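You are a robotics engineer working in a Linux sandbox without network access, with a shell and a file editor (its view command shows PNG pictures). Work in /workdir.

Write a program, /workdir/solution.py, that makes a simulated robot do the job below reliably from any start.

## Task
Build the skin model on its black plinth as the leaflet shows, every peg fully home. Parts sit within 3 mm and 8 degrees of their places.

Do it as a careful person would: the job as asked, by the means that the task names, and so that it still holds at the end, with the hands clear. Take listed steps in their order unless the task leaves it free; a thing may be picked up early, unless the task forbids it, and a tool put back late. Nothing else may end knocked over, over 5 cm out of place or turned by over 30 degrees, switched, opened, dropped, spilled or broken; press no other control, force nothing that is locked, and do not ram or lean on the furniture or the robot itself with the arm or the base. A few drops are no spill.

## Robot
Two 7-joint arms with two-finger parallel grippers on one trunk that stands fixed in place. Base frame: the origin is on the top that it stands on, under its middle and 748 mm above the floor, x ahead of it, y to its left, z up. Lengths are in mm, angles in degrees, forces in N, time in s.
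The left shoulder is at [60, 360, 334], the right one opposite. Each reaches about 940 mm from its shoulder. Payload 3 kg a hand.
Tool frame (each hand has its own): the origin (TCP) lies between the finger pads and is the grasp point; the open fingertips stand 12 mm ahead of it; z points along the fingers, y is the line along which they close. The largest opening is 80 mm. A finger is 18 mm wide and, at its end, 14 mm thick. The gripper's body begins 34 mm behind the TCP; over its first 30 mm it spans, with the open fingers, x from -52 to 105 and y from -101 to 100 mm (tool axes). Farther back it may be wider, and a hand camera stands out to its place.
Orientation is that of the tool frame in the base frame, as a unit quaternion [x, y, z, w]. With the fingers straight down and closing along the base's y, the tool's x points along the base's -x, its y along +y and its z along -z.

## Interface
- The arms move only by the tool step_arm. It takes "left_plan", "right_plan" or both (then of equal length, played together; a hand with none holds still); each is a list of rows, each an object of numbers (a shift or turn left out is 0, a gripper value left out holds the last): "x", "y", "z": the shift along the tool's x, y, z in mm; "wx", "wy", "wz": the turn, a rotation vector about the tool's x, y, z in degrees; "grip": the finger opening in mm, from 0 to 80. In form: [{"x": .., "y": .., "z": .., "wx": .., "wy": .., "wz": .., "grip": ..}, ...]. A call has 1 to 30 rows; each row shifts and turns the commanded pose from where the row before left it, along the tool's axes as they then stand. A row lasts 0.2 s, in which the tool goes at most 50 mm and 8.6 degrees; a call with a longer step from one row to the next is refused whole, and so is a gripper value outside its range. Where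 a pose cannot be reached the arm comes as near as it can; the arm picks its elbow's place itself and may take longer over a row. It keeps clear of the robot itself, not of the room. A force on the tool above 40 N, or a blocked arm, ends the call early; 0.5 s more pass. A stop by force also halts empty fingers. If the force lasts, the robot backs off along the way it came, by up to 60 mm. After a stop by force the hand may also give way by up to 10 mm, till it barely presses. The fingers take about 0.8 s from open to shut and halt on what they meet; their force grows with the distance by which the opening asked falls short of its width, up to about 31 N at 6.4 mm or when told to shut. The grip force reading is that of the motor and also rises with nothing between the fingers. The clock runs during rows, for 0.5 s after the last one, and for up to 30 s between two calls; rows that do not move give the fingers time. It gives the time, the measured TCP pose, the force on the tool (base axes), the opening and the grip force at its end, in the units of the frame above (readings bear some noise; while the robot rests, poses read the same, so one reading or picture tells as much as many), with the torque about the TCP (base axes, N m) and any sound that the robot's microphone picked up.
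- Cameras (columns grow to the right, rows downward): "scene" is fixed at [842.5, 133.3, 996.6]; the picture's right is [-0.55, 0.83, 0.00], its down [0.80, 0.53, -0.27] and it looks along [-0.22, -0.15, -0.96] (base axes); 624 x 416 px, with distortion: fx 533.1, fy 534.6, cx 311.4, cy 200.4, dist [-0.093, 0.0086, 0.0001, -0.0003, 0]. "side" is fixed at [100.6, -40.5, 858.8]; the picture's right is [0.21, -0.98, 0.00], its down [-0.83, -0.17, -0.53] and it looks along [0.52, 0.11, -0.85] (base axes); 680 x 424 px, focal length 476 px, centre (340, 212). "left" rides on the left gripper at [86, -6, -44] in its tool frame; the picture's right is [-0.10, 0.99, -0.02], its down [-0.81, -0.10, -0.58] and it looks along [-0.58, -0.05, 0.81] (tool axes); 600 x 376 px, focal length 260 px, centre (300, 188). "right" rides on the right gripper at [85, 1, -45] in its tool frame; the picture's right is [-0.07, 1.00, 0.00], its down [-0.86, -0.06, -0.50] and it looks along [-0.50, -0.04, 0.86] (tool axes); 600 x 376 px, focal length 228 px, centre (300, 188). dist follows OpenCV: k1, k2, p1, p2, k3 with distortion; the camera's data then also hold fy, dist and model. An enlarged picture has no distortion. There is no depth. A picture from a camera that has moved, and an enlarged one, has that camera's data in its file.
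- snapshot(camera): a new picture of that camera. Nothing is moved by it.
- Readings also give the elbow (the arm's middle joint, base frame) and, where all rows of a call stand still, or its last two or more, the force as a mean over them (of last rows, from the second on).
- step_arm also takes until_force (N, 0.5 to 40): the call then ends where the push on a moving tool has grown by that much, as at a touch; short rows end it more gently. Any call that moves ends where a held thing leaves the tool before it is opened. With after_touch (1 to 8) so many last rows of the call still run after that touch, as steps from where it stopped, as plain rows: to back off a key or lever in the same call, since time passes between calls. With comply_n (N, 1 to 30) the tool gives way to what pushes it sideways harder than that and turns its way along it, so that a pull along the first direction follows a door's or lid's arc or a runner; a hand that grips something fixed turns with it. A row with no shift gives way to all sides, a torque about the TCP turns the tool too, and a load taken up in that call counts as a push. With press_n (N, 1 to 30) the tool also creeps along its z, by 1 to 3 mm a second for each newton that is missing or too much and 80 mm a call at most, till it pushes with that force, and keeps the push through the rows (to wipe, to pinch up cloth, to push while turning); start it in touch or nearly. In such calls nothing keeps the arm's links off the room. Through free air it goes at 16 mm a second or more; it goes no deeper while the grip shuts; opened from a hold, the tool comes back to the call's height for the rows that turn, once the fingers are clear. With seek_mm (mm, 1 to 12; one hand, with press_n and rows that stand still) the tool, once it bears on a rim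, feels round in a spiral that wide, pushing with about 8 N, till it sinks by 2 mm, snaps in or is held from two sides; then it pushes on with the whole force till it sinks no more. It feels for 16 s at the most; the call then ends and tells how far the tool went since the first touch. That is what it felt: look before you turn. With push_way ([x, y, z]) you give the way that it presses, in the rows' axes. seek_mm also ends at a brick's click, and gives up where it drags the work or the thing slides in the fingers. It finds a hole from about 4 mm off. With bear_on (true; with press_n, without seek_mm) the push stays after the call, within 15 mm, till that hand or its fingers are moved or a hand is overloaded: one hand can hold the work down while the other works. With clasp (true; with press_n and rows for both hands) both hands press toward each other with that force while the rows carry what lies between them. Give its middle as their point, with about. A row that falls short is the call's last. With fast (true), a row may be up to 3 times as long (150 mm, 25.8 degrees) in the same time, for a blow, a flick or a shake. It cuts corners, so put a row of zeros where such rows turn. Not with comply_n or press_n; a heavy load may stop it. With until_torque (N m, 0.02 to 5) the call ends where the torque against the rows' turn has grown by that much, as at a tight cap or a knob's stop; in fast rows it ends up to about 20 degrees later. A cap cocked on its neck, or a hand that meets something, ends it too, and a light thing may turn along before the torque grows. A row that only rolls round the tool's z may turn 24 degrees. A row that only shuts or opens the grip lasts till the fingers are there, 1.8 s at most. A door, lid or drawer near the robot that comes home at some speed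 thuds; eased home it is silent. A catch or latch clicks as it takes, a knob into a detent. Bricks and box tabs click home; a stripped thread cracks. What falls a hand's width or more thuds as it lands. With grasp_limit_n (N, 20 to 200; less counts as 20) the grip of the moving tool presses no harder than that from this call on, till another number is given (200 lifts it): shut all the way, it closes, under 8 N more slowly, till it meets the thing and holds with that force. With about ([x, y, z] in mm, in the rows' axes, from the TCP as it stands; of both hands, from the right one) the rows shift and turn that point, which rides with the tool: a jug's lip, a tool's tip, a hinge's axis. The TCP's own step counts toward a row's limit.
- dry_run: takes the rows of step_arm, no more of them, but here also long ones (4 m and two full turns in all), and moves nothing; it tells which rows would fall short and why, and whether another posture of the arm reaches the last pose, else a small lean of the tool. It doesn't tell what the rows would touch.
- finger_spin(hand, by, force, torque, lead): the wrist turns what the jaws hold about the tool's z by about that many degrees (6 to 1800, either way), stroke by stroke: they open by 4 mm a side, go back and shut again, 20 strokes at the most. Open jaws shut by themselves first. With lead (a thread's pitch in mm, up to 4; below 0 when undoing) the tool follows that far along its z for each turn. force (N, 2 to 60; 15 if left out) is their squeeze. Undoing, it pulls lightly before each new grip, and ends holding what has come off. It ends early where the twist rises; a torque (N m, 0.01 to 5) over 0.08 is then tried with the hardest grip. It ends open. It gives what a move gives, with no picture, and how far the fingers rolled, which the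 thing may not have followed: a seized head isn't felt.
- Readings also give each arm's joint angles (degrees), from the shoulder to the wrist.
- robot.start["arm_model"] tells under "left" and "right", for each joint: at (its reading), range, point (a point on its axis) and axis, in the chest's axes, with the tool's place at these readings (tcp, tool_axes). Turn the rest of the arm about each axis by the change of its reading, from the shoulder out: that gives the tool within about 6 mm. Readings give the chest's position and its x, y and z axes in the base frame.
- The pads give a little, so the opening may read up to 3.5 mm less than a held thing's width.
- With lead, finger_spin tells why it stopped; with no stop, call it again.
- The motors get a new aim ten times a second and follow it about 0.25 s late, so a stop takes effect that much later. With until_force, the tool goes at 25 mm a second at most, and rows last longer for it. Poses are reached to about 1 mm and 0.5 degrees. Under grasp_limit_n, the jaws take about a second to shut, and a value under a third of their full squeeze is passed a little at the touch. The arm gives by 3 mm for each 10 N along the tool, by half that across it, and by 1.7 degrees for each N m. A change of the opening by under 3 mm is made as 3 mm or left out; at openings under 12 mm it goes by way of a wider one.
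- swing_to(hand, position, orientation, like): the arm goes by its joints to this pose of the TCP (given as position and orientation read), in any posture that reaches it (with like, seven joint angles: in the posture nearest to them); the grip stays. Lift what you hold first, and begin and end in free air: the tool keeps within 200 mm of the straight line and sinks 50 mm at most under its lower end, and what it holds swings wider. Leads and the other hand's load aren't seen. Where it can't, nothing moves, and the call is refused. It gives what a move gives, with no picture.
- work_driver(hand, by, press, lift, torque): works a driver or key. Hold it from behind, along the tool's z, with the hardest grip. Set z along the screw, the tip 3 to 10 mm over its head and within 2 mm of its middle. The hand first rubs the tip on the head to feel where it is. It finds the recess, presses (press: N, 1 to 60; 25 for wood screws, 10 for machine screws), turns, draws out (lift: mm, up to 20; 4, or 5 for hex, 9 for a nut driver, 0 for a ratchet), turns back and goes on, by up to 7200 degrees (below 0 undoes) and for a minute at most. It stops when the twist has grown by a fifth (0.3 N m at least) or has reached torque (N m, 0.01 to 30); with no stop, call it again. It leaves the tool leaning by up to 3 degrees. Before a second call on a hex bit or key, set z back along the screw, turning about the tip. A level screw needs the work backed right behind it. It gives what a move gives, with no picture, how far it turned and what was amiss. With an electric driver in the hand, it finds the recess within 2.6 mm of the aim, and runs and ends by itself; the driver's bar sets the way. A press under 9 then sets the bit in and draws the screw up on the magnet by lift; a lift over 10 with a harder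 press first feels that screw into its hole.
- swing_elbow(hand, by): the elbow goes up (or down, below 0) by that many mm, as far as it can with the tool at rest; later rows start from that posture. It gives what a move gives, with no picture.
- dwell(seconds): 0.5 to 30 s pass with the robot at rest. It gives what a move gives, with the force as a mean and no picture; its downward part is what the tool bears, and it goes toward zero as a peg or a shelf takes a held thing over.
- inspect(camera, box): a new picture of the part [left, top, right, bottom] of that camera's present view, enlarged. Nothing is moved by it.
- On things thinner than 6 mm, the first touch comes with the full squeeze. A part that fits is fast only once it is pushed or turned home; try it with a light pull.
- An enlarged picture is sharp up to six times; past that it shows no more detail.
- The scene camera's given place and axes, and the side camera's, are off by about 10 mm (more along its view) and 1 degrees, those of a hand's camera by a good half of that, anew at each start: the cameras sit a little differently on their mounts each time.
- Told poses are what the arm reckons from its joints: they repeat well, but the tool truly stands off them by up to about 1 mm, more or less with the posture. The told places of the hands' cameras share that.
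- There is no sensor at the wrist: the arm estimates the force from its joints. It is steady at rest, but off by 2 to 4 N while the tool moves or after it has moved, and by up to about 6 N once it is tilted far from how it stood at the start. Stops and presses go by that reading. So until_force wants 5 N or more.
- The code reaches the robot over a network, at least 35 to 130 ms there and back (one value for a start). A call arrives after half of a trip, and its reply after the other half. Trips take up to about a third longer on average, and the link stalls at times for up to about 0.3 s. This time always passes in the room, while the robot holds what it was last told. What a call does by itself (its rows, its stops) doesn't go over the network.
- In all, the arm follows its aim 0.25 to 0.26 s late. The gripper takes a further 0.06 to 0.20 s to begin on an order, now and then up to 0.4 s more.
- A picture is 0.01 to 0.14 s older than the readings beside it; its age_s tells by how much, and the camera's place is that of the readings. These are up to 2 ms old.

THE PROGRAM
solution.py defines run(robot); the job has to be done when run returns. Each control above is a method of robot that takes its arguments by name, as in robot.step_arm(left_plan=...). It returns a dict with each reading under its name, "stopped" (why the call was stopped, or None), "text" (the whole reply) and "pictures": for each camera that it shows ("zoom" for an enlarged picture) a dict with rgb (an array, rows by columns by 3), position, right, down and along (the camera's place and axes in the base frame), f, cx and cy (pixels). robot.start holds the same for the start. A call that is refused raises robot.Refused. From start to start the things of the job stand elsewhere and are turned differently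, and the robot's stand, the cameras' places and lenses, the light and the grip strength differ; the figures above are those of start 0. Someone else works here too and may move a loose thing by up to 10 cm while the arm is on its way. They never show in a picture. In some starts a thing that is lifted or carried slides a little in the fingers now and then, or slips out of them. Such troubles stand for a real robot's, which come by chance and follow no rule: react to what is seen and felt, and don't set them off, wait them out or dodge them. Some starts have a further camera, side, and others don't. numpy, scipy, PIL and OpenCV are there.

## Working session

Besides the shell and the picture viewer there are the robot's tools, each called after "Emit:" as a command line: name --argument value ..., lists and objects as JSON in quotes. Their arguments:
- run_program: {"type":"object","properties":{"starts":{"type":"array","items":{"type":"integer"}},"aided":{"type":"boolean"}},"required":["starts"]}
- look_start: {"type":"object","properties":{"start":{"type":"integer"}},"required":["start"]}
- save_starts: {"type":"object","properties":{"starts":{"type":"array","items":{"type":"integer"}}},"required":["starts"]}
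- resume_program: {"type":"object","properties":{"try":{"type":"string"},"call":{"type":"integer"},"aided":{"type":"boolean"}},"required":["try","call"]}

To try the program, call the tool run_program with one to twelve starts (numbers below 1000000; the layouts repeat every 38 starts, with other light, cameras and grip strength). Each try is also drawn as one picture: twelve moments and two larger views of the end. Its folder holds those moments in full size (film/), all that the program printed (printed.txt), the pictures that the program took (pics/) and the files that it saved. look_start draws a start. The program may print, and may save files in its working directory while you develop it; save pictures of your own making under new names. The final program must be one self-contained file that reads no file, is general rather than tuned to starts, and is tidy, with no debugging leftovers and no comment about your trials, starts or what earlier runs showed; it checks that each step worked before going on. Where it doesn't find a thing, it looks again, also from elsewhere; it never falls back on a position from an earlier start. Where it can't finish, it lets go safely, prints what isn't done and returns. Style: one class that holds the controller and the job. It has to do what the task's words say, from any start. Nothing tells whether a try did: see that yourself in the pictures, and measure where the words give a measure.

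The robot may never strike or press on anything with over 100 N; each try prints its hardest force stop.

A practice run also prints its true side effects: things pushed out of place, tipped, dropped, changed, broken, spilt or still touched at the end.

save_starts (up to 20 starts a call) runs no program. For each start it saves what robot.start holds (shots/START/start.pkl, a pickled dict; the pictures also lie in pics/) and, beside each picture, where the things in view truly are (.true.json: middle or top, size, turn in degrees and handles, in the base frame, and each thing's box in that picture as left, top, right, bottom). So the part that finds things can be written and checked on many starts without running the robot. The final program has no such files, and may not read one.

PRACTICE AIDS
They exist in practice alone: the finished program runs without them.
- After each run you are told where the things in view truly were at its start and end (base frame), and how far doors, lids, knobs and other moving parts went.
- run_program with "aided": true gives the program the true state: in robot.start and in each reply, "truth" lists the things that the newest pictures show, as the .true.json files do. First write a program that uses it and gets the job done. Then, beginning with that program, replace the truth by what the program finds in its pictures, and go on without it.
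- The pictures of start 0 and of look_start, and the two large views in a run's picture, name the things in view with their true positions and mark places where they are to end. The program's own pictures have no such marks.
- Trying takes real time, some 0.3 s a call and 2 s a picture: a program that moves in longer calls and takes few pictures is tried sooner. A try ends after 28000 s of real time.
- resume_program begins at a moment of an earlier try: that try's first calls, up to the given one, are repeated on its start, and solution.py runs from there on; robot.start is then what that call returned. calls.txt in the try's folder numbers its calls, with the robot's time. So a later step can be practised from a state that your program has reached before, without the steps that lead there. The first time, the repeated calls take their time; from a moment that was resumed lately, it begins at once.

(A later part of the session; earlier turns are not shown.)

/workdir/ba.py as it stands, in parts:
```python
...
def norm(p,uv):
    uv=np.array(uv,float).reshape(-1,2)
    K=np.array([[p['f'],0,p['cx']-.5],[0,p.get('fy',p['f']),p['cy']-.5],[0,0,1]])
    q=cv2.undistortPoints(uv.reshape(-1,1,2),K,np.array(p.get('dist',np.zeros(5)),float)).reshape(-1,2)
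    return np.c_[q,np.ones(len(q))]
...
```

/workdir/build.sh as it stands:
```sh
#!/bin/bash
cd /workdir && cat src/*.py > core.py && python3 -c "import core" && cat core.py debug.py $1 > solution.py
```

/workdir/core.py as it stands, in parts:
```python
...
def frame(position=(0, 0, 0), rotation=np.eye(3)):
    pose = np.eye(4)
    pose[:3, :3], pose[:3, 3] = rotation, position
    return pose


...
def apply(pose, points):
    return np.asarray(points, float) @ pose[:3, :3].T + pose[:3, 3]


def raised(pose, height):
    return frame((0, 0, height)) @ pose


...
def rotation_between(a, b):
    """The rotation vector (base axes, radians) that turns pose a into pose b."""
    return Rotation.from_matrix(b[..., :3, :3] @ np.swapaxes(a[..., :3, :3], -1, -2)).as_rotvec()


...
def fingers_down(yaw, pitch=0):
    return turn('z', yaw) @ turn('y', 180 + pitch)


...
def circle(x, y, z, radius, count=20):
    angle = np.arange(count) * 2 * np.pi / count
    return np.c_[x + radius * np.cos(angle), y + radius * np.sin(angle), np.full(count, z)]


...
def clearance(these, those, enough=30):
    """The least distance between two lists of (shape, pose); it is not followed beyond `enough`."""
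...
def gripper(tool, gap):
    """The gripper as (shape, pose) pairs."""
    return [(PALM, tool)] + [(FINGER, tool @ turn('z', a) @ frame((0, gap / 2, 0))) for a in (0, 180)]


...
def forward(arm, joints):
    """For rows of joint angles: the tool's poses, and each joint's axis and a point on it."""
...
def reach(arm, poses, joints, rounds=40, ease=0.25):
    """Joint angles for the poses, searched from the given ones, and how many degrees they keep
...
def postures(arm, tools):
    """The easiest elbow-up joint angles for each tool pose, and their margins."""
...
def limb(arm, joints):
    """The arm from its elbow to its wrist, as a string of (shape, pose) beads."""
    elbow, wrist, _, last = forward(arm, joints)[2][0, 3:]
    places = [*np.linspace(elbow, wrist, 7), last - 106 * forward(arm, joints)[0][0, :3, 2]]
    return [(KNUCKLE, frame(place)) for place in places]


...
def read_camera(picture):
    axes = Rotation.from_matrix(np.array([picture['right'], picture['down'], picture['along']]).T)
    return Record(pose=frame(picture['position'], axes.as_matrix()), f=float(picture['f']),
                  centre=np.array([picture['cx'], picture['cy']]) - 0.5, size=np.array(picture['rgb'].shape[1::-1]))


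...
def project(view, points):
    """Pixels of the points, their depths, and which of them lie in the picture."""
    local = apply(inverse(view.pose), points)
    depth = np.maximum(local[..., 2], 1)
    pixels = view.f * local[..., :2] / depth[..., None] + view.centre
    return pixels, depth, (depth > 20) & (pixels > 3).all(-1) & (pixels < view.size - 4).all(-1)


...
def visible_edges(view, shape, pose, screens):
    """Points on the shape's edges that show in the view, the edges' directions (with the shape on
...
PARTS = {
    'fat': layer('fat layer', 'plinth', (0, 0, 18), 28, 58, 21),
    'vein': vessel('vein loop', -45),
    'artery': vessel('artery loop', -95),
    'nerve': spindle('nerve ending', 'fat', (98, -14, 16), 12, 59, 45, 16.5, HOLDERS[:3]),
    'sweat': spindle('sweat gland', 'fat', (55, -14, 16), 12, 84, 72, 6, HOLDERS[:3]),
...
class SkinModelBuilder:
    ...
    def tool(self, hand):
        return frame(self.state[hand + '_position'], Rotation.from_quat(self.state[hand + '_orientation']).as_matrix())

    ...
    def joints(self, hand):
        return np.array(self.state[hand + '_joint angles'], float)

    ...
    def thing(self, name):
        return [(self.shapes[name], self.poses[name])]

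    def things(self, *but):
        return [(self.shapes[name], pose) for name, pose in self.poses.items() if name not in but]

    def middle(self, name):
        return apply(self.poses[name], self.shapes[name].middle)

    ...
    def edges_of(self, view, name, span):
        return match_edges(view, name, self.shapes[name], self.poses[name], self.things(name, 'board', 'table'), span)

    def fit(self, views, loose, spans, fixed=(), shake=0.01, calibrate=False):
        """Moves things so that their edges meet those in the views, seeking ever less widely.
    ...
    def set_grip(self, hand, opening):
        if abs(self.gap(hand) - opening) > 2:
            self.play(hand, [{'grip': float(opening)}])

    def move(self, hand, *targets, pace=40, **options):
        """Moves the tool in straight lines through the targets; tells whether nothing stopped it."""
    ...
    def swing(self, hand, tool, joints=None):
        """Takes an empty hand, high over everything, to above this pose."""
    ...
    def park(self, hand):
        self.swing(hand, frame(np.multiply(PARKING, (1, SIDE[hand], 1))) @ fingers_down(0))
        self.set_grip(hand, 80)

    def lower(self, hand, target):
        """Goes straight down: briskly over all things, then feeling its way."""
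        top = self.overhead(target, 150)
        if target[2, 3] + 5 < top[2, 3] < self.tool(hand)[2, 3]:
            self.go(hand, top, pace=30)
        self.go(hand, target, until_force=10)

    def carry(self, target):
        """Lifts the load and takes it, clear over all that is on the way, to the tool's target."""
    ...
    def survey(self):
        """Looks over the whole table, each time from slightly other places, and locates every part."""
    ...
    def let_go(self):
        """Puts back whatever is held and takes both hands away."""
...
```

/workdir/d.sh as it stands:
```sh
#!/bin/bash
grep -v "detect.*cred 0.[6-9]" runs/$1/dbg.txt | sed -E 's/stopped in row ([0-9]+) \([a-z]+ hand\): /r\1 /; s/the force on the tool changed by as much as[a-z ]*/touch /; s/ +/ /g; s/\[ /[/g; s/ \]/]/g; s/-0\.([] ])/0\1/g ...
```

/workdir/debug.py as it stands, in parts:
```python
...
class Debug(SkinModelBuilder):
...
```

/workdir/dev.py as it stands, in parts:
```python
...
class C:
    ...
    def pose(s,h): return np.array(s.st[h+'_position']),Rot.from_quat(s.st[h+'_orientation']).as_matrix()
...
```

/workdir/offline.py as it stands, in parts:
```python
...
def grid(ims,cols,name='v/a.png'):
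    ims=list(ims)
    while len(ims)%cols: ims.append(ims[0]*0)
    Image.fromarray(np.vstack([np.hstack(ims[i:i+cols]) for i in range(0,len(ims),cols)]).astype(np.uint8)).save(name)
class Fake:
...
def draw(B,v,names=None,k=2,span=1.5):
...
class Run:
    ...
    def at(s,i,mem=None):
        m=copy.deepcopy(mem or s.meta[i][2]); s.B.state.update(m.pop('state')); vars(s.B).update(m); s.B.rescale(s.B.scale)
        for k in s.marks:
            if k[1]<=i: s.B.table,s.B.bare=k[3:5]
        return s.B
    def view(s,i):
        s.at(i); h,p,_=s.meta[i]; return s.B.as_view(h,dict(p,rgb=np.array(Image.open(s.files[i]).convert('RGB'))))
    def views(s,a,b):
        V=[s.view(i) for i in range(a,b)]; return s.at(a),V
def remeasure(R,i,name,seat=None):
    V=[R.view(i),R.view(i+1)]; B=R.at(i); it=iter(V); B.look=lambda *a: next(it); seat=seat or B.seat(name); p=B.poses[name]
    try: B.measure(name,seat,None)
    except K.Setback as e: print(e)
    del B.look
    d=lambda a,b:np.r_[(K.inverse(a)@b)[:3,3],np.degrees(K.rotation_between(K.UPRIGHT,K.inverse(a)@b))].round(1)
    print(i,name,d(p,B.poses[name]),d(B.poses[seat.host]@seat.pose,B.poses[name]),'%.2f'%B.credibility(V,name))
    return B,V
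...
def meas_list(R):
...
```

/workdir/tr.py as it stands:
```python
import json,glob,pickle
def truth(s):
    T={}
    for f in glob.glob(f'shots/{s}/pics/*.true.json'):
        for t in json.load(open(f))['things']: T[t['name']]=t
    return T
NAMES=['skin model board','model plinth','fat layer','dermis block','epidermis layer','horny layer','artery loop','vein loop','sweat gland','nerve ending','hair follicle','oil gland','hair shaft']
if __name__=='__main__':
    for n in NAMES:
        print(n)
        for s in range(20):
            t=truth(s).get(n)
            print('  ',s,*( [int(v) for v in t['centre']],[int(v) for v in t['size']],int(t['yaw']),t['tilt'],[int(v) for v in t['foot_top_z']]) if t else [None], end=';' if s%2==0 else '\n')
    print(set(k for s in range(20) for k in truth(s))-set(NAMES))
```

```bash
cd /workdir && ./d.sh 014_start6 | awk '/PLAN/{p=($0~/epidermis|oil|PLAN dermis/)} p' | grep -v "close\|survey$" | head -90
```

```text
#16 PLAN epidermis->table r c5.3 x-9 z28 p0 o23/23 [344.7 46.6 10.3]
#19 stop right r1 the arm was blocked; the commanded pose is n [343.4 57.6 42.4] [-.9 -1.1 1.4]
#19 SETBACK the fingers met something beside the epidermis layer
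#35 surveyed; missing [] next 'fat'
#35 PLAN epidermis->table l c7.3 x-9 z28 p0 o23/23 [345 47.9 10.2]
#38 stop left r7 touch [342.7 55.6 27.1] [3 1 -.9]
#39 grasp 5.9 7.4 ev .82 220
#39 stop left r15 touch [410.4 497.2 22.8] [1 .1 -.3]
#123 PLAN oil->follicle l c0.4 x0 z14 p0 o40/40 [490.9 475.9 .7]
#127 grasp 22.2 23.6 ev .81 124
#127 stop left r14 the held thing left the tool; the commanded [533.5 206.5 129.1] [1.7 .7 -1.5]
#127 SETBACK the oil gland slipped out of the fingers
#143 still vein True .48
#143 still artery True .47
#143 surveyed; missing [] next 'oil'
#143 PLAN oil->follicle l c9.1 x13 z15 p78 o40/40 [481.1 209.6 13.8]
#147 grasp 24.6 23.6 ev .58 86
#147 watch [557.3 -95.9 216.4] gap 22.2
#149 meas [-5.6 -2 -1.1 .8 10.1 1.5] seat [-4.5 -3.4 52 1.6 10.7 1.9] .59
#151 meas [-2.2 1.2 -.2 .9 3.9 -1.6] seat [-2.2 -.1 34.1 1.6 3.3 -1.3] .51
#151 stop left r6 touch [560.5 93.1 126.1] [2.3 -1.1 -.5]
#153 meas [2.1 -2.1 1.7 -1.6 -.6 1.3] seat [2.3 -.1 28.7 -3.4 .1 1.2] .51
#155 meas [1.7 -.6 .7 1.7 -5.8 1.6] seat [4 -.4 43.2 -1.6 -5.8 3] .50
#157 meas [.4 .8 -.7 .8 -3.7 .1] seat [.8 .6 33.9 1.4 -4.3 0] .54
#157 stop left r6 touch [559.6 92.5 123.2] [1.2 0 .4]
#159 meas [.4 -.1 .9 -.3 -1.1 .2] seat [.5 -.5 28.6 .5 -.8 .1] .57
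#161 meas [-.6 -.3 -.3 -.7 5 -.3] seat [-.9 -.9 42.1 -.4 4.2 -.2] .58
#163 meas [.3 0 .2 0 -1.5 .4] seat [.9 1.2 34.9 -1.2 -1.3 .5] .51
#163 stop left r7 touch [559.1 91 123.7] [1.2 .8 -.6]
#165 meas [-.8 1.1 -1.1 -.2 .2 .1] seat [-.8 .5 27.7 .4 -.3 .1] .44
#165 SETBACK the oil gland does not go home
#165 stop left r15 touch [480.2 219.1 23.2] [1.6 -.7 -.5]
#181 still vein True .33
#181 still artery True .28
#181 still nerve False .16
#181 still hair False .05
#181 still dermis False .28
#181 still epidermis True .42
#181 still horny True .43
#181 detect nerve [409.5 115.4 10.2] up .08 cred .57
#181 surveyed; missing [] next 'nerve'
#193 PLAN oil->follicle l c9.0 x6 z14 p78 o40/40 [481.9 209.5 13.9]
#197 grasp 22.2 23.6 ev .59 80
#197 watch [646.5 -69.4 215.3] gap 22.2
#199 meas [-2.5 1.6 -2.4 -.3 .4 .3] seat [-1 -1 51.2 .6 1.1 .4] .73
#201 meas [-.3 0 -.1 -.2 .8 .4] seat [.5 -.2 34.3 .3 .9 .4] .74
#201 stop left r5 touch [546 86.4 125] [4.1 .8 1.9]
#203 meas [.1 .6 .4 -.1 -.1 -.1] seat [.1 -1.8 28.9 1.3 1.1 .3] .78
#205 meas [-.3 -.8 -.4 -.4 .8 .1] seat [0 -.1 42 -1.1 .7 .3] .70
#207 meas [.2 -.2 -.2 -.1 -1.5 .8] seat [0 0 34.8 -.3 -1.7 .6] .71
#207 stop left r6 touch [544.8 86.1 125.1] [2.5 .8 4.6]
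#209 meas [-.4 .7 .3 1.3 .9 -.3] seat [0 0 29.3 2.4 1.8 -.1] .73
#211 meas [0 -.4 -.4 -.5 2.2 -.2] seat [-.5 1.2 41.5 .3 3.2 -.4] .75
#213 meas [.3 .2 .2 .4 -2 0] seat [.5 -.6 34.6 .5 -2 -.3] .67
#213 stop left r6 touch [545.1 86.7 125] [3.5 2.7 3]
#215 meas [.6 -.4 0 .3 -.6 -.2] seat [-.5 2 28.7 -.9 -.9 -.2] .67
#215 SETBACK the oil gland does not go home
#215 stop left r14 touch [478.2 221.1 22.4] [1.6 -.9 -1.5]
#231 still vein True .31
#231 still artery True .25
#231 still nerve True .46
#231 still oil False .30
#231 still epidermis True .41
#231 still horny True .42
#231 surveyed; missing [] next 'oil'
#231 PLAN oil->follicle l c9.3 x6 z14 p78 o40/40 [476.5 210.3 13.3]
#235 grasp 22.2 23.6 ev .68 82
#235 watch [647.7 -70.2 189.5] gap 22.2
#237 meas [-2.4 1 -1.9 -1.1 .8 -.1] seat [-2.4 -.5 51.7 -.7 1.2 -.2] .71
#239 meas [.1 .4 -.3 .1 -1 1.9] seat [.6 .2 33.7 .7 -1 2.1] .71
#239 stop left r4 touch [544.6 87.4 124] [4.7 .9 4.7]
#241 meas [.3 0 0 -.1 -.5 -1.7] seat [-.3 -.4 29.4 .7 0 -1.4] .70
#243 meas [-.2 -.3 -.2 .4 .4 -.1] seat [-.4 .3 42.5 0 -.2 -1.6] .68
#245 meas [.1 .4 .2 .3 .2 -.3] seat [.1 .4 34.6 -.1 -.2 -.3] .70
#245 stop left r19 touch [544.4 87.7 98] [4.5 2.6 3.5]
#247 meas [-.2 -.8 -2.8 -.9 2.4 .7] seat [-.3 .2 .9 -1 3.8 1] .74
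#249 meas [.7 .2 .3 .1 -3.4 0] seat [.3 .4 1.1 -.8 .2 1] .63
#261 PLAN dermis->fat l c4.1 x-17 z55 p12 o42/42 [503.7 -94.4 35.4]
#265 grasp 26.5 26.5 ev .92 81
#265 watch [696.2 36.5 313.3] gap 26.5
#267 meas [-2.3 -1 -.2 0 .4 .1] seat [-2.1 24.9 32.1 -.1 .3 .4] .90
#269 meas [0 .2 .6 -.1 .1 .1] seat [-.3 .2 14.2 -.1 .4 0] .92
#269 stop left r5 touch [525.6 61.2 108.2] [1.7 -1.5 -2.5]
#271 meas [-.6 -.2 -.2 0 .1 0] seat [-1.2 -.2 8.2 0 .2 0] .94
#273 meas [.5 .3 -.2 .2 0 .1] seat [0 -.5 21.2 .1 .3 0] .93
#275 meas [-.2 0 .4 -.1 0 0] seat [-.3 .3 14.2 0 -.4 0] .94
#275 stop left r6 touch [525.5 63 107.1] [1.2 .5 1.9]
#277 meas [-.6 .1 -.8 .2 .8 .1] seat [0 -.1 6.4 .1 1.3 .1] .93
#279 meas [.2 .3 .5 .2 0 0] seat [.6 .5 21.6 .3 .6 .2] .94
#281 meas [-.3 .1 .2 -.2 -.2 0] seat [-1.1 -.3 13.9 -.2 .3 .2] .94
```

```bash
cd /workdir && ./d.sh 014_start6 | awk '/^#281/{p=1} p' | grep -v "survey\|still" | head -12; cat > a.py <<'E'
from offline import *
R=Run('014_start6')
for k in R.marks[1:6]:
    B,V=R.views(k[1]-16,k[1]); p=dict(B.poses); B.fit(V,{n:(5,2) for n in('board','plinth')},(8,6,4,2,1))
    print(k[1],[np.r_[(B.poses[n]-p[n])[:3,3],np.degrees(K.rotation_between(p[n],B.poses[n]))].round(1) for n in ('board','plinth')])
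ims=[]
for i in (145,146,147,148,151,152):
    v=R.view(i); ims.append(draw(R.B,v,['oil','fat','holders'],1))
grid(ims,3)
E
python3 a.py
```

```text
#281 meas [-.3 .1 .2 -.2 -.2 0] seat [-1.1 -.3 13.9 -.2 .3 .2] .94
#281 stop left r7 touch [526.4 61.2 108.3] [.9 .3 .2]
#283 meas [0 -.1 -.6 .1 .2 0] seat [-1 -.5 7.9 .3 .2 0] .95
#283 SETBACK the dermis block does not go home
#283 SETBACK the left hand fell short of its aim
#299 SETBACK there is no room to take hold of the dermis block
#315 SETBACK there is no room to take hold of the dermis block
#331 SETBACK there is no room to take hold of the dermis block
#331 end
35 [array([ 0.2,  0.2,  0.1, -0. ,  0.1,  0. ]), array([ 0.2,  0.1,  0. , -0. , -0.1, -0. ])]
143 [array([-0. , -0.3,  0.2, -0. ,  0. ,  0. ]), array([-0.3,  0. ,  0.9, -0.4,  1.3,  0. ])]
181 [array([-7. ,  4. ,  0. , -0.1,  0.1,  1.1]), array([-2.7,  1.9,  1. , -0.2, -0.1, -0.7])]
231 [array([-7. ,  4.1,  0.1, -0. ,  0.1,  1.1]), array([-3.1,  1.8,  1.1, -0.4,  1.3, -0.7])]
299 [array([-6.9,  3.9,  0. , -0. ,  0.2,  1.1]), array([-3.9,  1.9,  2.3, -0.2,  4.4, -0.7])]
```

View /workdir/v/a.png

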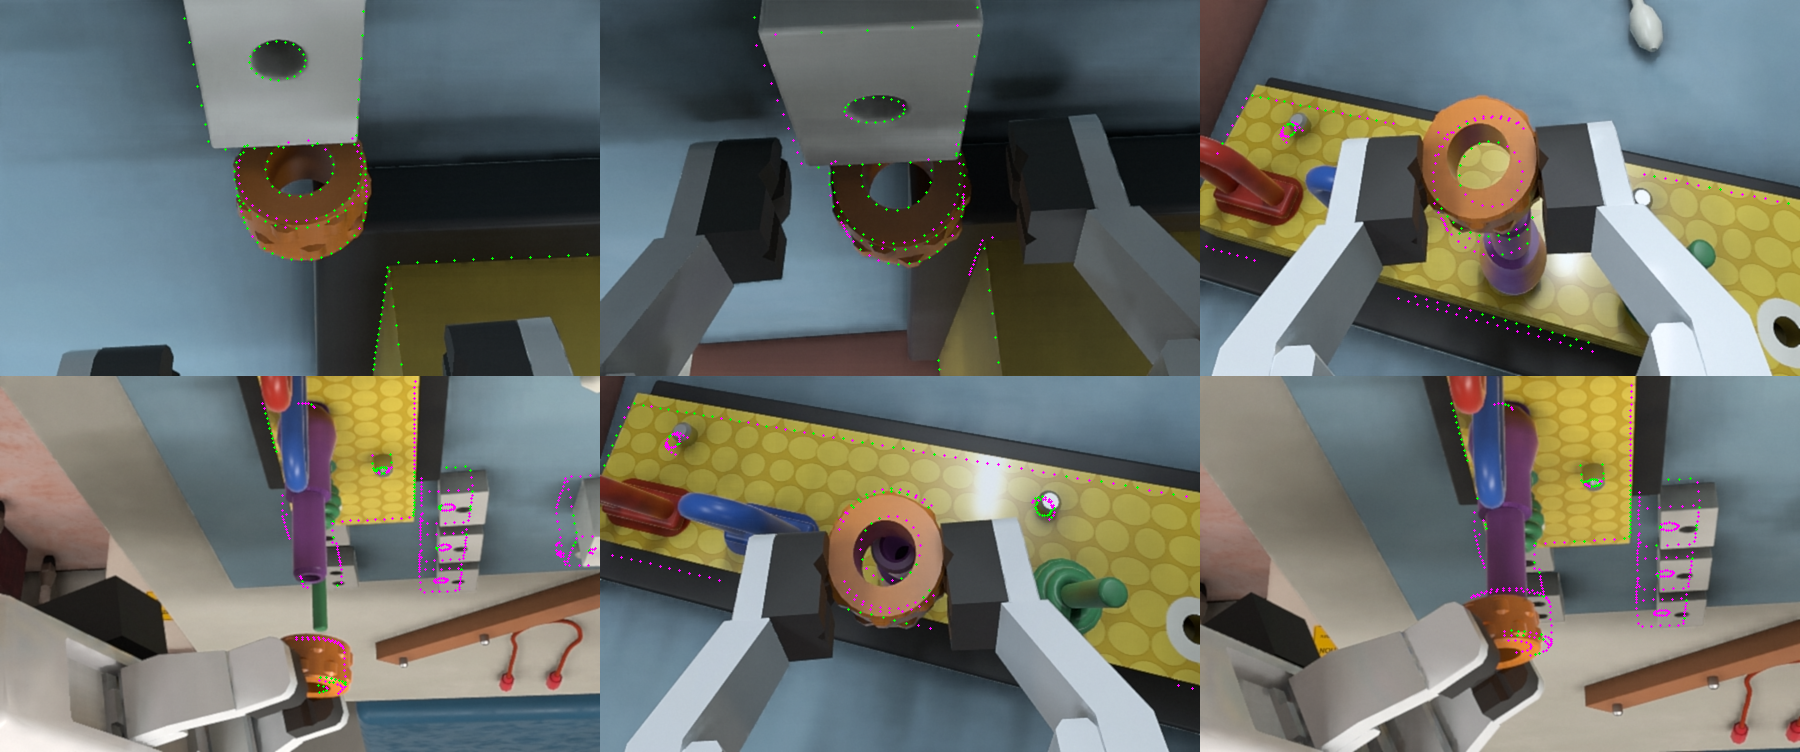

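```bash
cd /workdir && cat > a.py <<'E'
from offline import *
R=Run('014_start6'); B=R.at(146); T=B.tool('left'); print(T,B.joints('left'))
for h in (0,10,20,30,45,60):
    print(h,{n:[round(K.clearance([b],B.thing(n))) for b in K.gripper(K.raised(T,h),23)] for n in ('nerve','holders','plinth','fat','hair')})
T2=R.at(147).tool('left'); print(T2,R.B.joints('left')); load=R.B.load
B=R.at(146); B.load=load; B.state['left_finger_gap']=23; J=[B.joints('left')]
def go(h,*ts,**k):
    global J
    for t in ts:
        J,m=K.reach(B.arms[h],[t],J,10); print(t[:3,3].round(),m.round(),J[0].round(),round(K.clearance(K.limb(B.arms[h],J[0]),B.things())))
B.go=go; B.carry(T2)
for d,i in (('014_start0',39),('014_start6',18),('014_start6',282)):
    R=Run(d); B=R.at(i); print(d,[ (B.tool(h)[:3,3].round(),B.joints(h).round()) for h in K.HANDS])
E
python3 a.py
```

```text
[[ -0.16   0.99   0.03 479.7 ]
 [  0.97   0.16  -0.2  217.6 ]
 [ -0.2   -0.    -0.98  21.4 ]
 [  0.     0.     0.     1.  ]] [  12.6   24.3    9.6  144.6   46.4    8.3 -105.5]
0 {'nerve': [30, 30, 30], 'holders': [13, 1, -1], 'plinth': [30, 7, 13], 'fat': [18, 21, 27], 'hair': [9, 30, 30]}
10 {'nerve': [30, 30, 30], 'holders': [22, 3, 3], 'plinth': [30, 7, 13], 'fat': [24, 20, 27], 'hair': [12, 30, 30]}
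20 {'nerve': [30, 30, 30], 'holders': [30, 13, 12], 'plinth': [30, 12, 13], 'fat': [30, 20, 27], 'hair': [14, 30, 30]}
30 {'nerve': [30, 30, 30], 'holders': [30, 22, 22], 'plinth': [30, 21, 20], 'fat': [30, 21, 27], 'hair': [15, 30, 30]}
45 {'nerve': [30, 30, 30], 'holders': [30, 30, 30], 'plinth': [30, 30, 30], 'fat': [30, 21, 27], 'hair': [22, 30, 30]}
60 {'nerve': [30, 30, 30], 'holders': [30, 30, 30], 'plinth': [30, 30, 30], 'fat': [30, 26, 29], 'hair': [25, 30, 30]}
[[ -0.19  -0.37  -0.91 559.6 ]
 [ -0.07   0.93  -0.36  88.5 ]
 [  0.98  -0.    -0.21 148.3 ]
 [  0.     0.     0.     1.  ]] [ 19.7  60.7 -10.1  64.9  47.6 125.3  30.1]
[480. 218.  93.] [25.] [ 20.  11.  -0. 149.  35.  18. -94.] 30
[484. 211.  93.] [26.] [ 25.  11.  -4. 148.  22.  18. -76.] 30
[488. 205.  96.] [27.] [ 29.  12.  -8. 147.  10.  21. -59.] 30
[492. 198. 111.] [30.] [ 32.  11. -10. 144.   1.  27. -45.] 30
[496. 192. 111.] [34.] [ 32.  12. -10. 140.  -3.  33. -35.] 30
[500. 185. 123.] [38.] [ 32.  13.  -8. 136.  -6.  41. -27.] 30
[504. 179. 130.] [43.] [ 31.  14.  -7. 131.  -6.  49. -21.] 30
[508. 172. 130.] [48.] [ 30.  17.  -6. 126.  -6.  56. -16.] 30
[512. 166. 135.] [54.] [ 30.  20.  -5. 120.  -5.  63. -12.] 30
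[516. 160. 149.] [60.] [ 29.  22.  -4. 114.  -3.  72.  -8.] 30
[520. 153. 155.] [66.] [ 28.  26.  -3. 108.  -1.  79.  -4.] 30
[524. 147. 162.] [70.] [ 27.  29.  -3. 102.   1.  87.  -1.] 30
[528. 140. 162.] [64.] [26. 33. -2. 96.  4. 93.  3.] 30
[532. 134. 166.] [58.] [24. 37. -2. 90.  7. 99.  6.] 30
[536. 127. 166.] [53.] [ 23.  41.  -1.  85.  11. 105.  10.] 30
[540. 121. 166.] [47.] [ 21.  45.  -1.  79.  15. 110.  14.] 30
[544. 114. 165.] [43.] [ 19.  49.   0.  75.  19. 114.  18.] 30
[548. 108. 163.] [39.] [ 17.  52.   1.  71.  24. 117.  23.] 30
[552. 101. 161.] [36.] [ 15.  55.   2.  68.  29. 120.  27.] 30
[556.  95. 160.] [35.] [ 13.  57.   3.  67.  34. 121.  31.] 30
[560.  88. 158.] [34.] [ 11.  59.   4.  66.  39. 121.  35.] 30
[560.  88. 148.] [34.] [ 11.  60.   4.  66.  39. 121.  35.] 30
014_start0 [(array([355., 195.,  22.]), array([  28.,   16.,    1.,  157.,   11.,   18., -173.])), (array([ 400., -540.,  330.]), array([-30., -29.,   2., 148.,   1.,  61., -29.]))]
014_start6 [(array([400., 540., 330.]), array([-30., -29.,   2., 148.,   1.,  61., -29.])), (array([343.,  57.,  59.]), array([  57.,   22.,   -3.,  138.,  -22.,   14., -100.]))]
014_start6 [(array([526.,  61., 108.]), array([ 43.,  25.,  -8., 119.,  -9.,  45., -42.])), (array([696.,  37., 314.]), array([  32.,   41.,   -0.,   60.,    0.,   79., -133.]))]
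```

```bash
cd /workdir
cat > a.py <<'E'
from offline import *
ims=[]
for s in (0,2):
    B=K.SkinModelBuilder(Fake(s)); p=B.robot.start['pictures']['scene']; v=K.read_camera(p); im=np.ascontiguousarray(p['rgb'])
    for h in K.HANDS:
        T,A,P=K.forward(B.arms[h],B.joints(h)); A,P=A[0],P[0]
        if s==0: print(h,P.round().tolist(),A[5].round(2))
        for q,c in [(x,(0,255,0)) for x in P]+[(P[4]+120*A[5],(255,0,0)),(P[4]-120*A[5],(0,0,255))]:
            cv2.circle(im,tuple(K.project(v,q)[0].round().astype(int)),4,c,-1)
    ims.append(im[:376,:600])
R=Run('014_start0'); B,V=remeasure(R,136,'follicle'); 
for v in V:
    q=K.project(v,B.middle('follicle'))[0]; k=1.3; ims.append(cv2.getRectSubPix(draw(B,v,['follicle'],k),(600,376),tuple(q*k+(0,35))))
grid(ims,2)
E
python3 a.py
```

```text
left [[60.0, 360.0, 334.0], [60.0, 360.0, 334.0], [12.0, 359.0, 646.0], [94.0, 362.0, 659.0], [463.0, 375.0, 525.0], [463.0, 375.0, 525.0], [551.0, 378.0, 418.0]] [-0.03  1.    0.  ]
right [[60.0, -360.0, 334.0], [60.0, -360.0, 334.0], [152.0, -322.0, 634.0], [223.0, -288.0, 608.0], [565.0, -120.0, 515.0], [565.0, -120.0, 515.0], [644.0, -81.0, 407.0]] [-0.44  0.9  -0.  ]
136 follicle [-0.3 -0.4  2.4  0.2 -0.2  0. ] [   1.     0.     2.3    2.     0.2 -179.2] 0.72
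```

View /workdir/v/a.png

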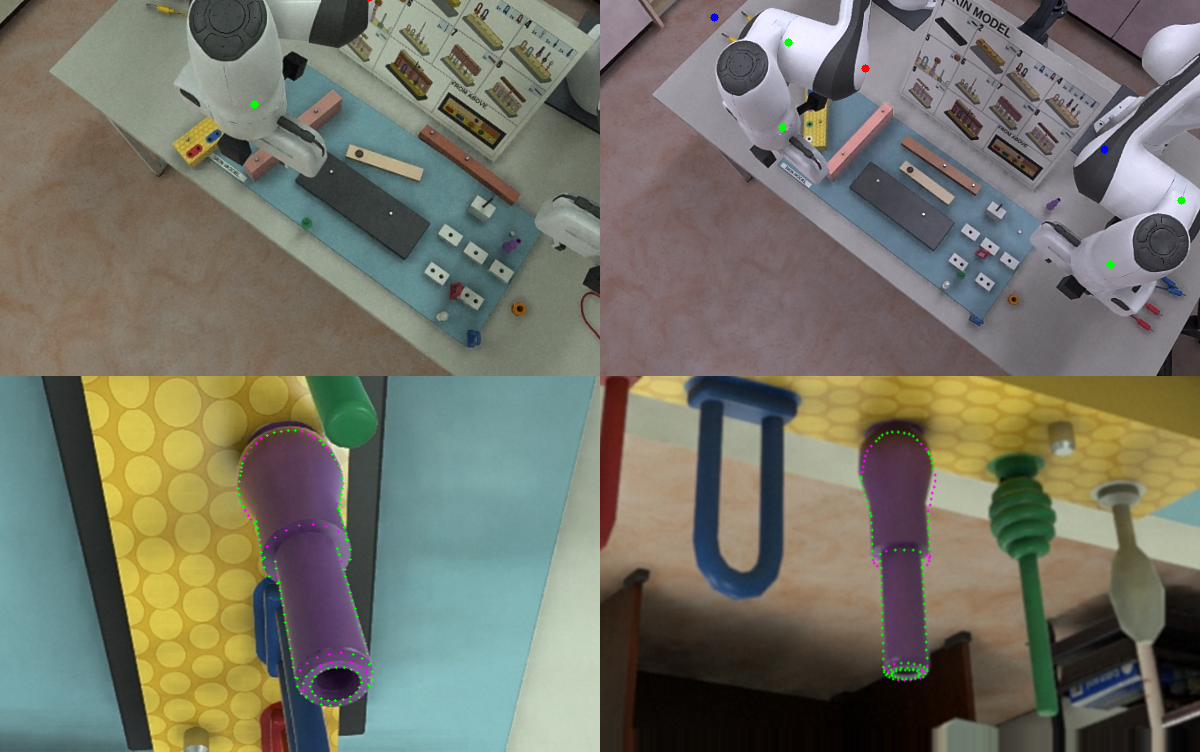

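```bash
cd /workdir && cat > a.py <<'E'
from offline import *
import io,contextlib
D={}
for s in (0,8,11):
  R=Run(f'014_start{s}')
  for n,i in meas_list(R):
    if n not in('follicle','sweat','nerve','hair','oil','vein'): continue
    with contextlib.redirect_stdout(io.StringIO()): B,V=remeasure(R,i,n)
    for v in V:
        m=B.edges_of(v,n,1.2); far=np.linalg.norm(v.pose[:3,3]-B.middle(n))>200
        if m is None: continue
        rim=K.visible_edges(v,B.shapes[n],B.poses[n],B.things(n,'board','table'))[2]&(m.strength>.6)&(abs(m.across@B.poses[n][:3,2])<.4)
        z=K.apply(K.inverse(B.poses[n]),m.points)[:,2]/B.scale
        D.setdefault((n,far),[]).append(np.c_[z,m.offset][rim])
for k in sorted(D):
    a=np.vstack(D[k]); print(k[0],int(k[1]),' '.join('%d:%.2f'%(z,a[abs(a[:,0]-z)<4,1].mean()) for z in range(4,96,8) if (abs(a[:,0]-z)<4).sum()>25))
E
python3 a.py
cat > /tmp/e.py <<'E'
def _asm(s):
    r=s.robot
    d=r.dry_run(left_plan=[dict(x=20,y=-200),dict(x=100),dict(x=100),dict(z=200)]); print({k:v for k,v in d.items() if not k.startswith(('left','right','chest'))})
    for n,hand,dv,f in (('horny','left',(0,60,0),8),('dermis','right',(0,-30,0),8)):
        P=s.poses[n]; yaw=np.degrees(np.arctan2(P[1,0],P[0,0]))
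        top=apply(P,(0,0,PARTS[n].height*s.scale))
        T=[frame(top+(0,0,12))@fingers_down(yaw+a) for a in (90,270)]
        J,m=postures(s.arms[hand],T); T=T[m.argmax()]
        if n=='horny':
            s.swing(hand,T); s.set_grip(hand,0); s.lower(hand,raised(T,5)); s.move(hand,raised(T,-8),pace=2,until_force=6)
            for dv in ((0,40,0),(-12,0,0)):
                s.move(hand,frame(dv)@s.tool(hand),pace=5,press_n=8); print(s.state['stopped'],s.state[hand+'_ft_force'],s.tool(hand)[:3,3])
            print(s.state['text'][:300])
        else:
            side=P[:3,1]*np.sign(P[1,1]); A=frame(side*40+(0,0,-9))@T
            s.swing(hand,A); s.set_grip(hand,0); s.lower(hand,A); s.move(hand,frame(-side*50)@A,pace=4)
        s.park(hand)
    s.survey(); raise KeyboardInterrupt
def _build(s):
    s.let_go(); s.survey()
    try: _asm(s)
    except KeyboardInterrupt: pass
Debug.build=_build
E
./build.sh /tmp/e.py
```

```text
follicle 0 4:0.00 20:0.24 28:0.01 36:0.04 44:0.03 52:-0.13 60:0.10 68:0.11 76:-0.00
follicle 1 4:-0.21 12:-0.10 20:0.28 28:-0.21 36:-0.12 44:-0.06 52:-0.17 60:-0.15 68:-0.11 76:-0.06
hair 0 4:-0.04 12:-0.03 20:-0.03 28:-0.04 36:0.04 44:-0.01 52:-0.00 76:0.01 84:0.07 92:-0.01
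hair 1 4:-0.17 12:-0.11 20:-0.19 28:-0.19 36:-0.18 44:-0.12 52:-0.14
nerve 0 4:0.04 12:-0.06 20:-0.07 28:-0.05 44:0.03
nerve 1 4:0.03 12:0.03 20:0.05 28:0.08 44:0.07
oil 0 4:0.06
oil 1 4:0.09 12:0.21
sweat 0 4:-0.04 12:-0.12 20:-0.18 28:0.18 36:0.24 44:-0.08 52:-0.08
sweat 1 4:-0.15 12:-0.21 20:-0.43 28:0.11 36:0.18 44:-0.13 52:-0.11
vein 0 4:-0.00 12:-0.08 20:-0.18 28:-0.14 36:-0.11 44:-0.14 52:-0.16 60:-0.06 68:-0.03
vein 1 4:-0.17 12:-0.32 20:-0.27 28:-0.19 36:-0.20 44:-0.12 52:-0.06 60:-0.03 68:-0.20
```

Emit:
run_program --starts '[2]'

```text
start 2: the program ran to its end; ended at 171 s after 91 calls; force stops 0; side effects: none; picture: runs/015_start2/film.png
truly, at the start (base frame, mm): fat layer middle [505.0, -289.0, 20.0], turned 43.0 degrees; dermis block middle [506.0, -141.0, 35.0], turned -179.0 degrees; epidermis layer middle [415.0, 42.0, 15.0], turned -85.0 degrees; horny layer middle [472.0, 45.0, 12.0], turned -87.0 degrees; artery loop middle [525.0, 252.0, 37.0], turned 105.0 degrees; vein loop middle [649.0, 335.0, 29.0], turned -80.0 degrees; sweat gland middle [595.0, 244.0, 43.0], turned -14.0 degrees; nerve ending middle [633.0, 234.0, 31.0], turned 124.0 degrees; hair follicle middle [321.0, 306.0, 33.0], turned -72.0 degrees; oil gland middle [553.0, 373.0, 3.0], turned 15.0 degrees; hair shaft middle [424.0, 214.0, 49.0], turned -82.0 degrees; red lead middle [382.0, 544.0, 0.0]; model plinth middle [555.0, 36.0, 16.0], turned 93.0 degrees; skin model board middle [518.0, 34.0, 17.0], turned 93.0 degrees; blue lead middle [308.0, 557.0, 0.0]; red plug middle [397.0, 651.0, 3.0], turned -66.0 degrees
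truly, at the end (base frame, mm): fat layer middle [505.0, -288.0, 20.0], turned 42.0 degrees; dermis block middle [508.0, -173.0, 31.0], turned -177.0 degrees; epidermis layer middle [415.0, 42.0, 15.0], turned -85.0 degrees; horny layer middle [464.0, 81.0, 12.0], turned -86.0 degrees; artery loop middle [525.0, 252.0, 37.0], turned 105.0 degrees; vein loop middle [649.0, 335.0, 29.0], turned -80.0 degrees; sweat gland middle [595.0, 244.0, 43.0], turned -14.0 degrees; nerve ending middle [633.0, 234.0, 31.0], turned 124.0 degrees; hair follicle middle [321.0, 306.0, 33.0], turned -72.0 degrees; oil gland middle [553.0, 373.0, 3.0], turned 15.0 degrees; hair shaft middle [424.0, 214.0, 49.0], turned -82.0 degrees; black plug middle [380.0, -542.0, 3.0], turned 145.0 degrees; red lead middle [382.0, 544.0, 0.0]; black plug middle [351.0, -556.0, 3.0], turned -31.0 degrees; yellow lead middle [453.0, -509.0, 0.0]; yellow plug middle [424.0, -628.0, 3.0], turned -171.0 degrees
{'stopped': None, 'text': "left hand would fall short: row 3, 4 (row 3: the arm would meet the robot's body; short by 30.0 mm and 0.0 degrees; no clear posture reaches the last pose from here)", 'pictures': {}}
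None [-1.6, -4.7, 7.8] [473.1  81.8  27.8]
None [4.4, -0.5, 6.3] [462.7  83.5  27.8]
time: 99.7
left_position: [462.7, 83.5, 27.8]
left_orientation: [1.0, 0.027, 0.003, 0.002]
left_ft_force: [4.4, -0.5, 6.3]
left_torque: [0.15, 0.05, -0.09]
left_finger_gap: 0.0
left_finger_force: 31.1
left_joint angles: [24.4, 26.7, 8.0, 137.4, -13.0, 16.1, -132.9]
left_elbow: [250.9, 261.3, 580.0]
```

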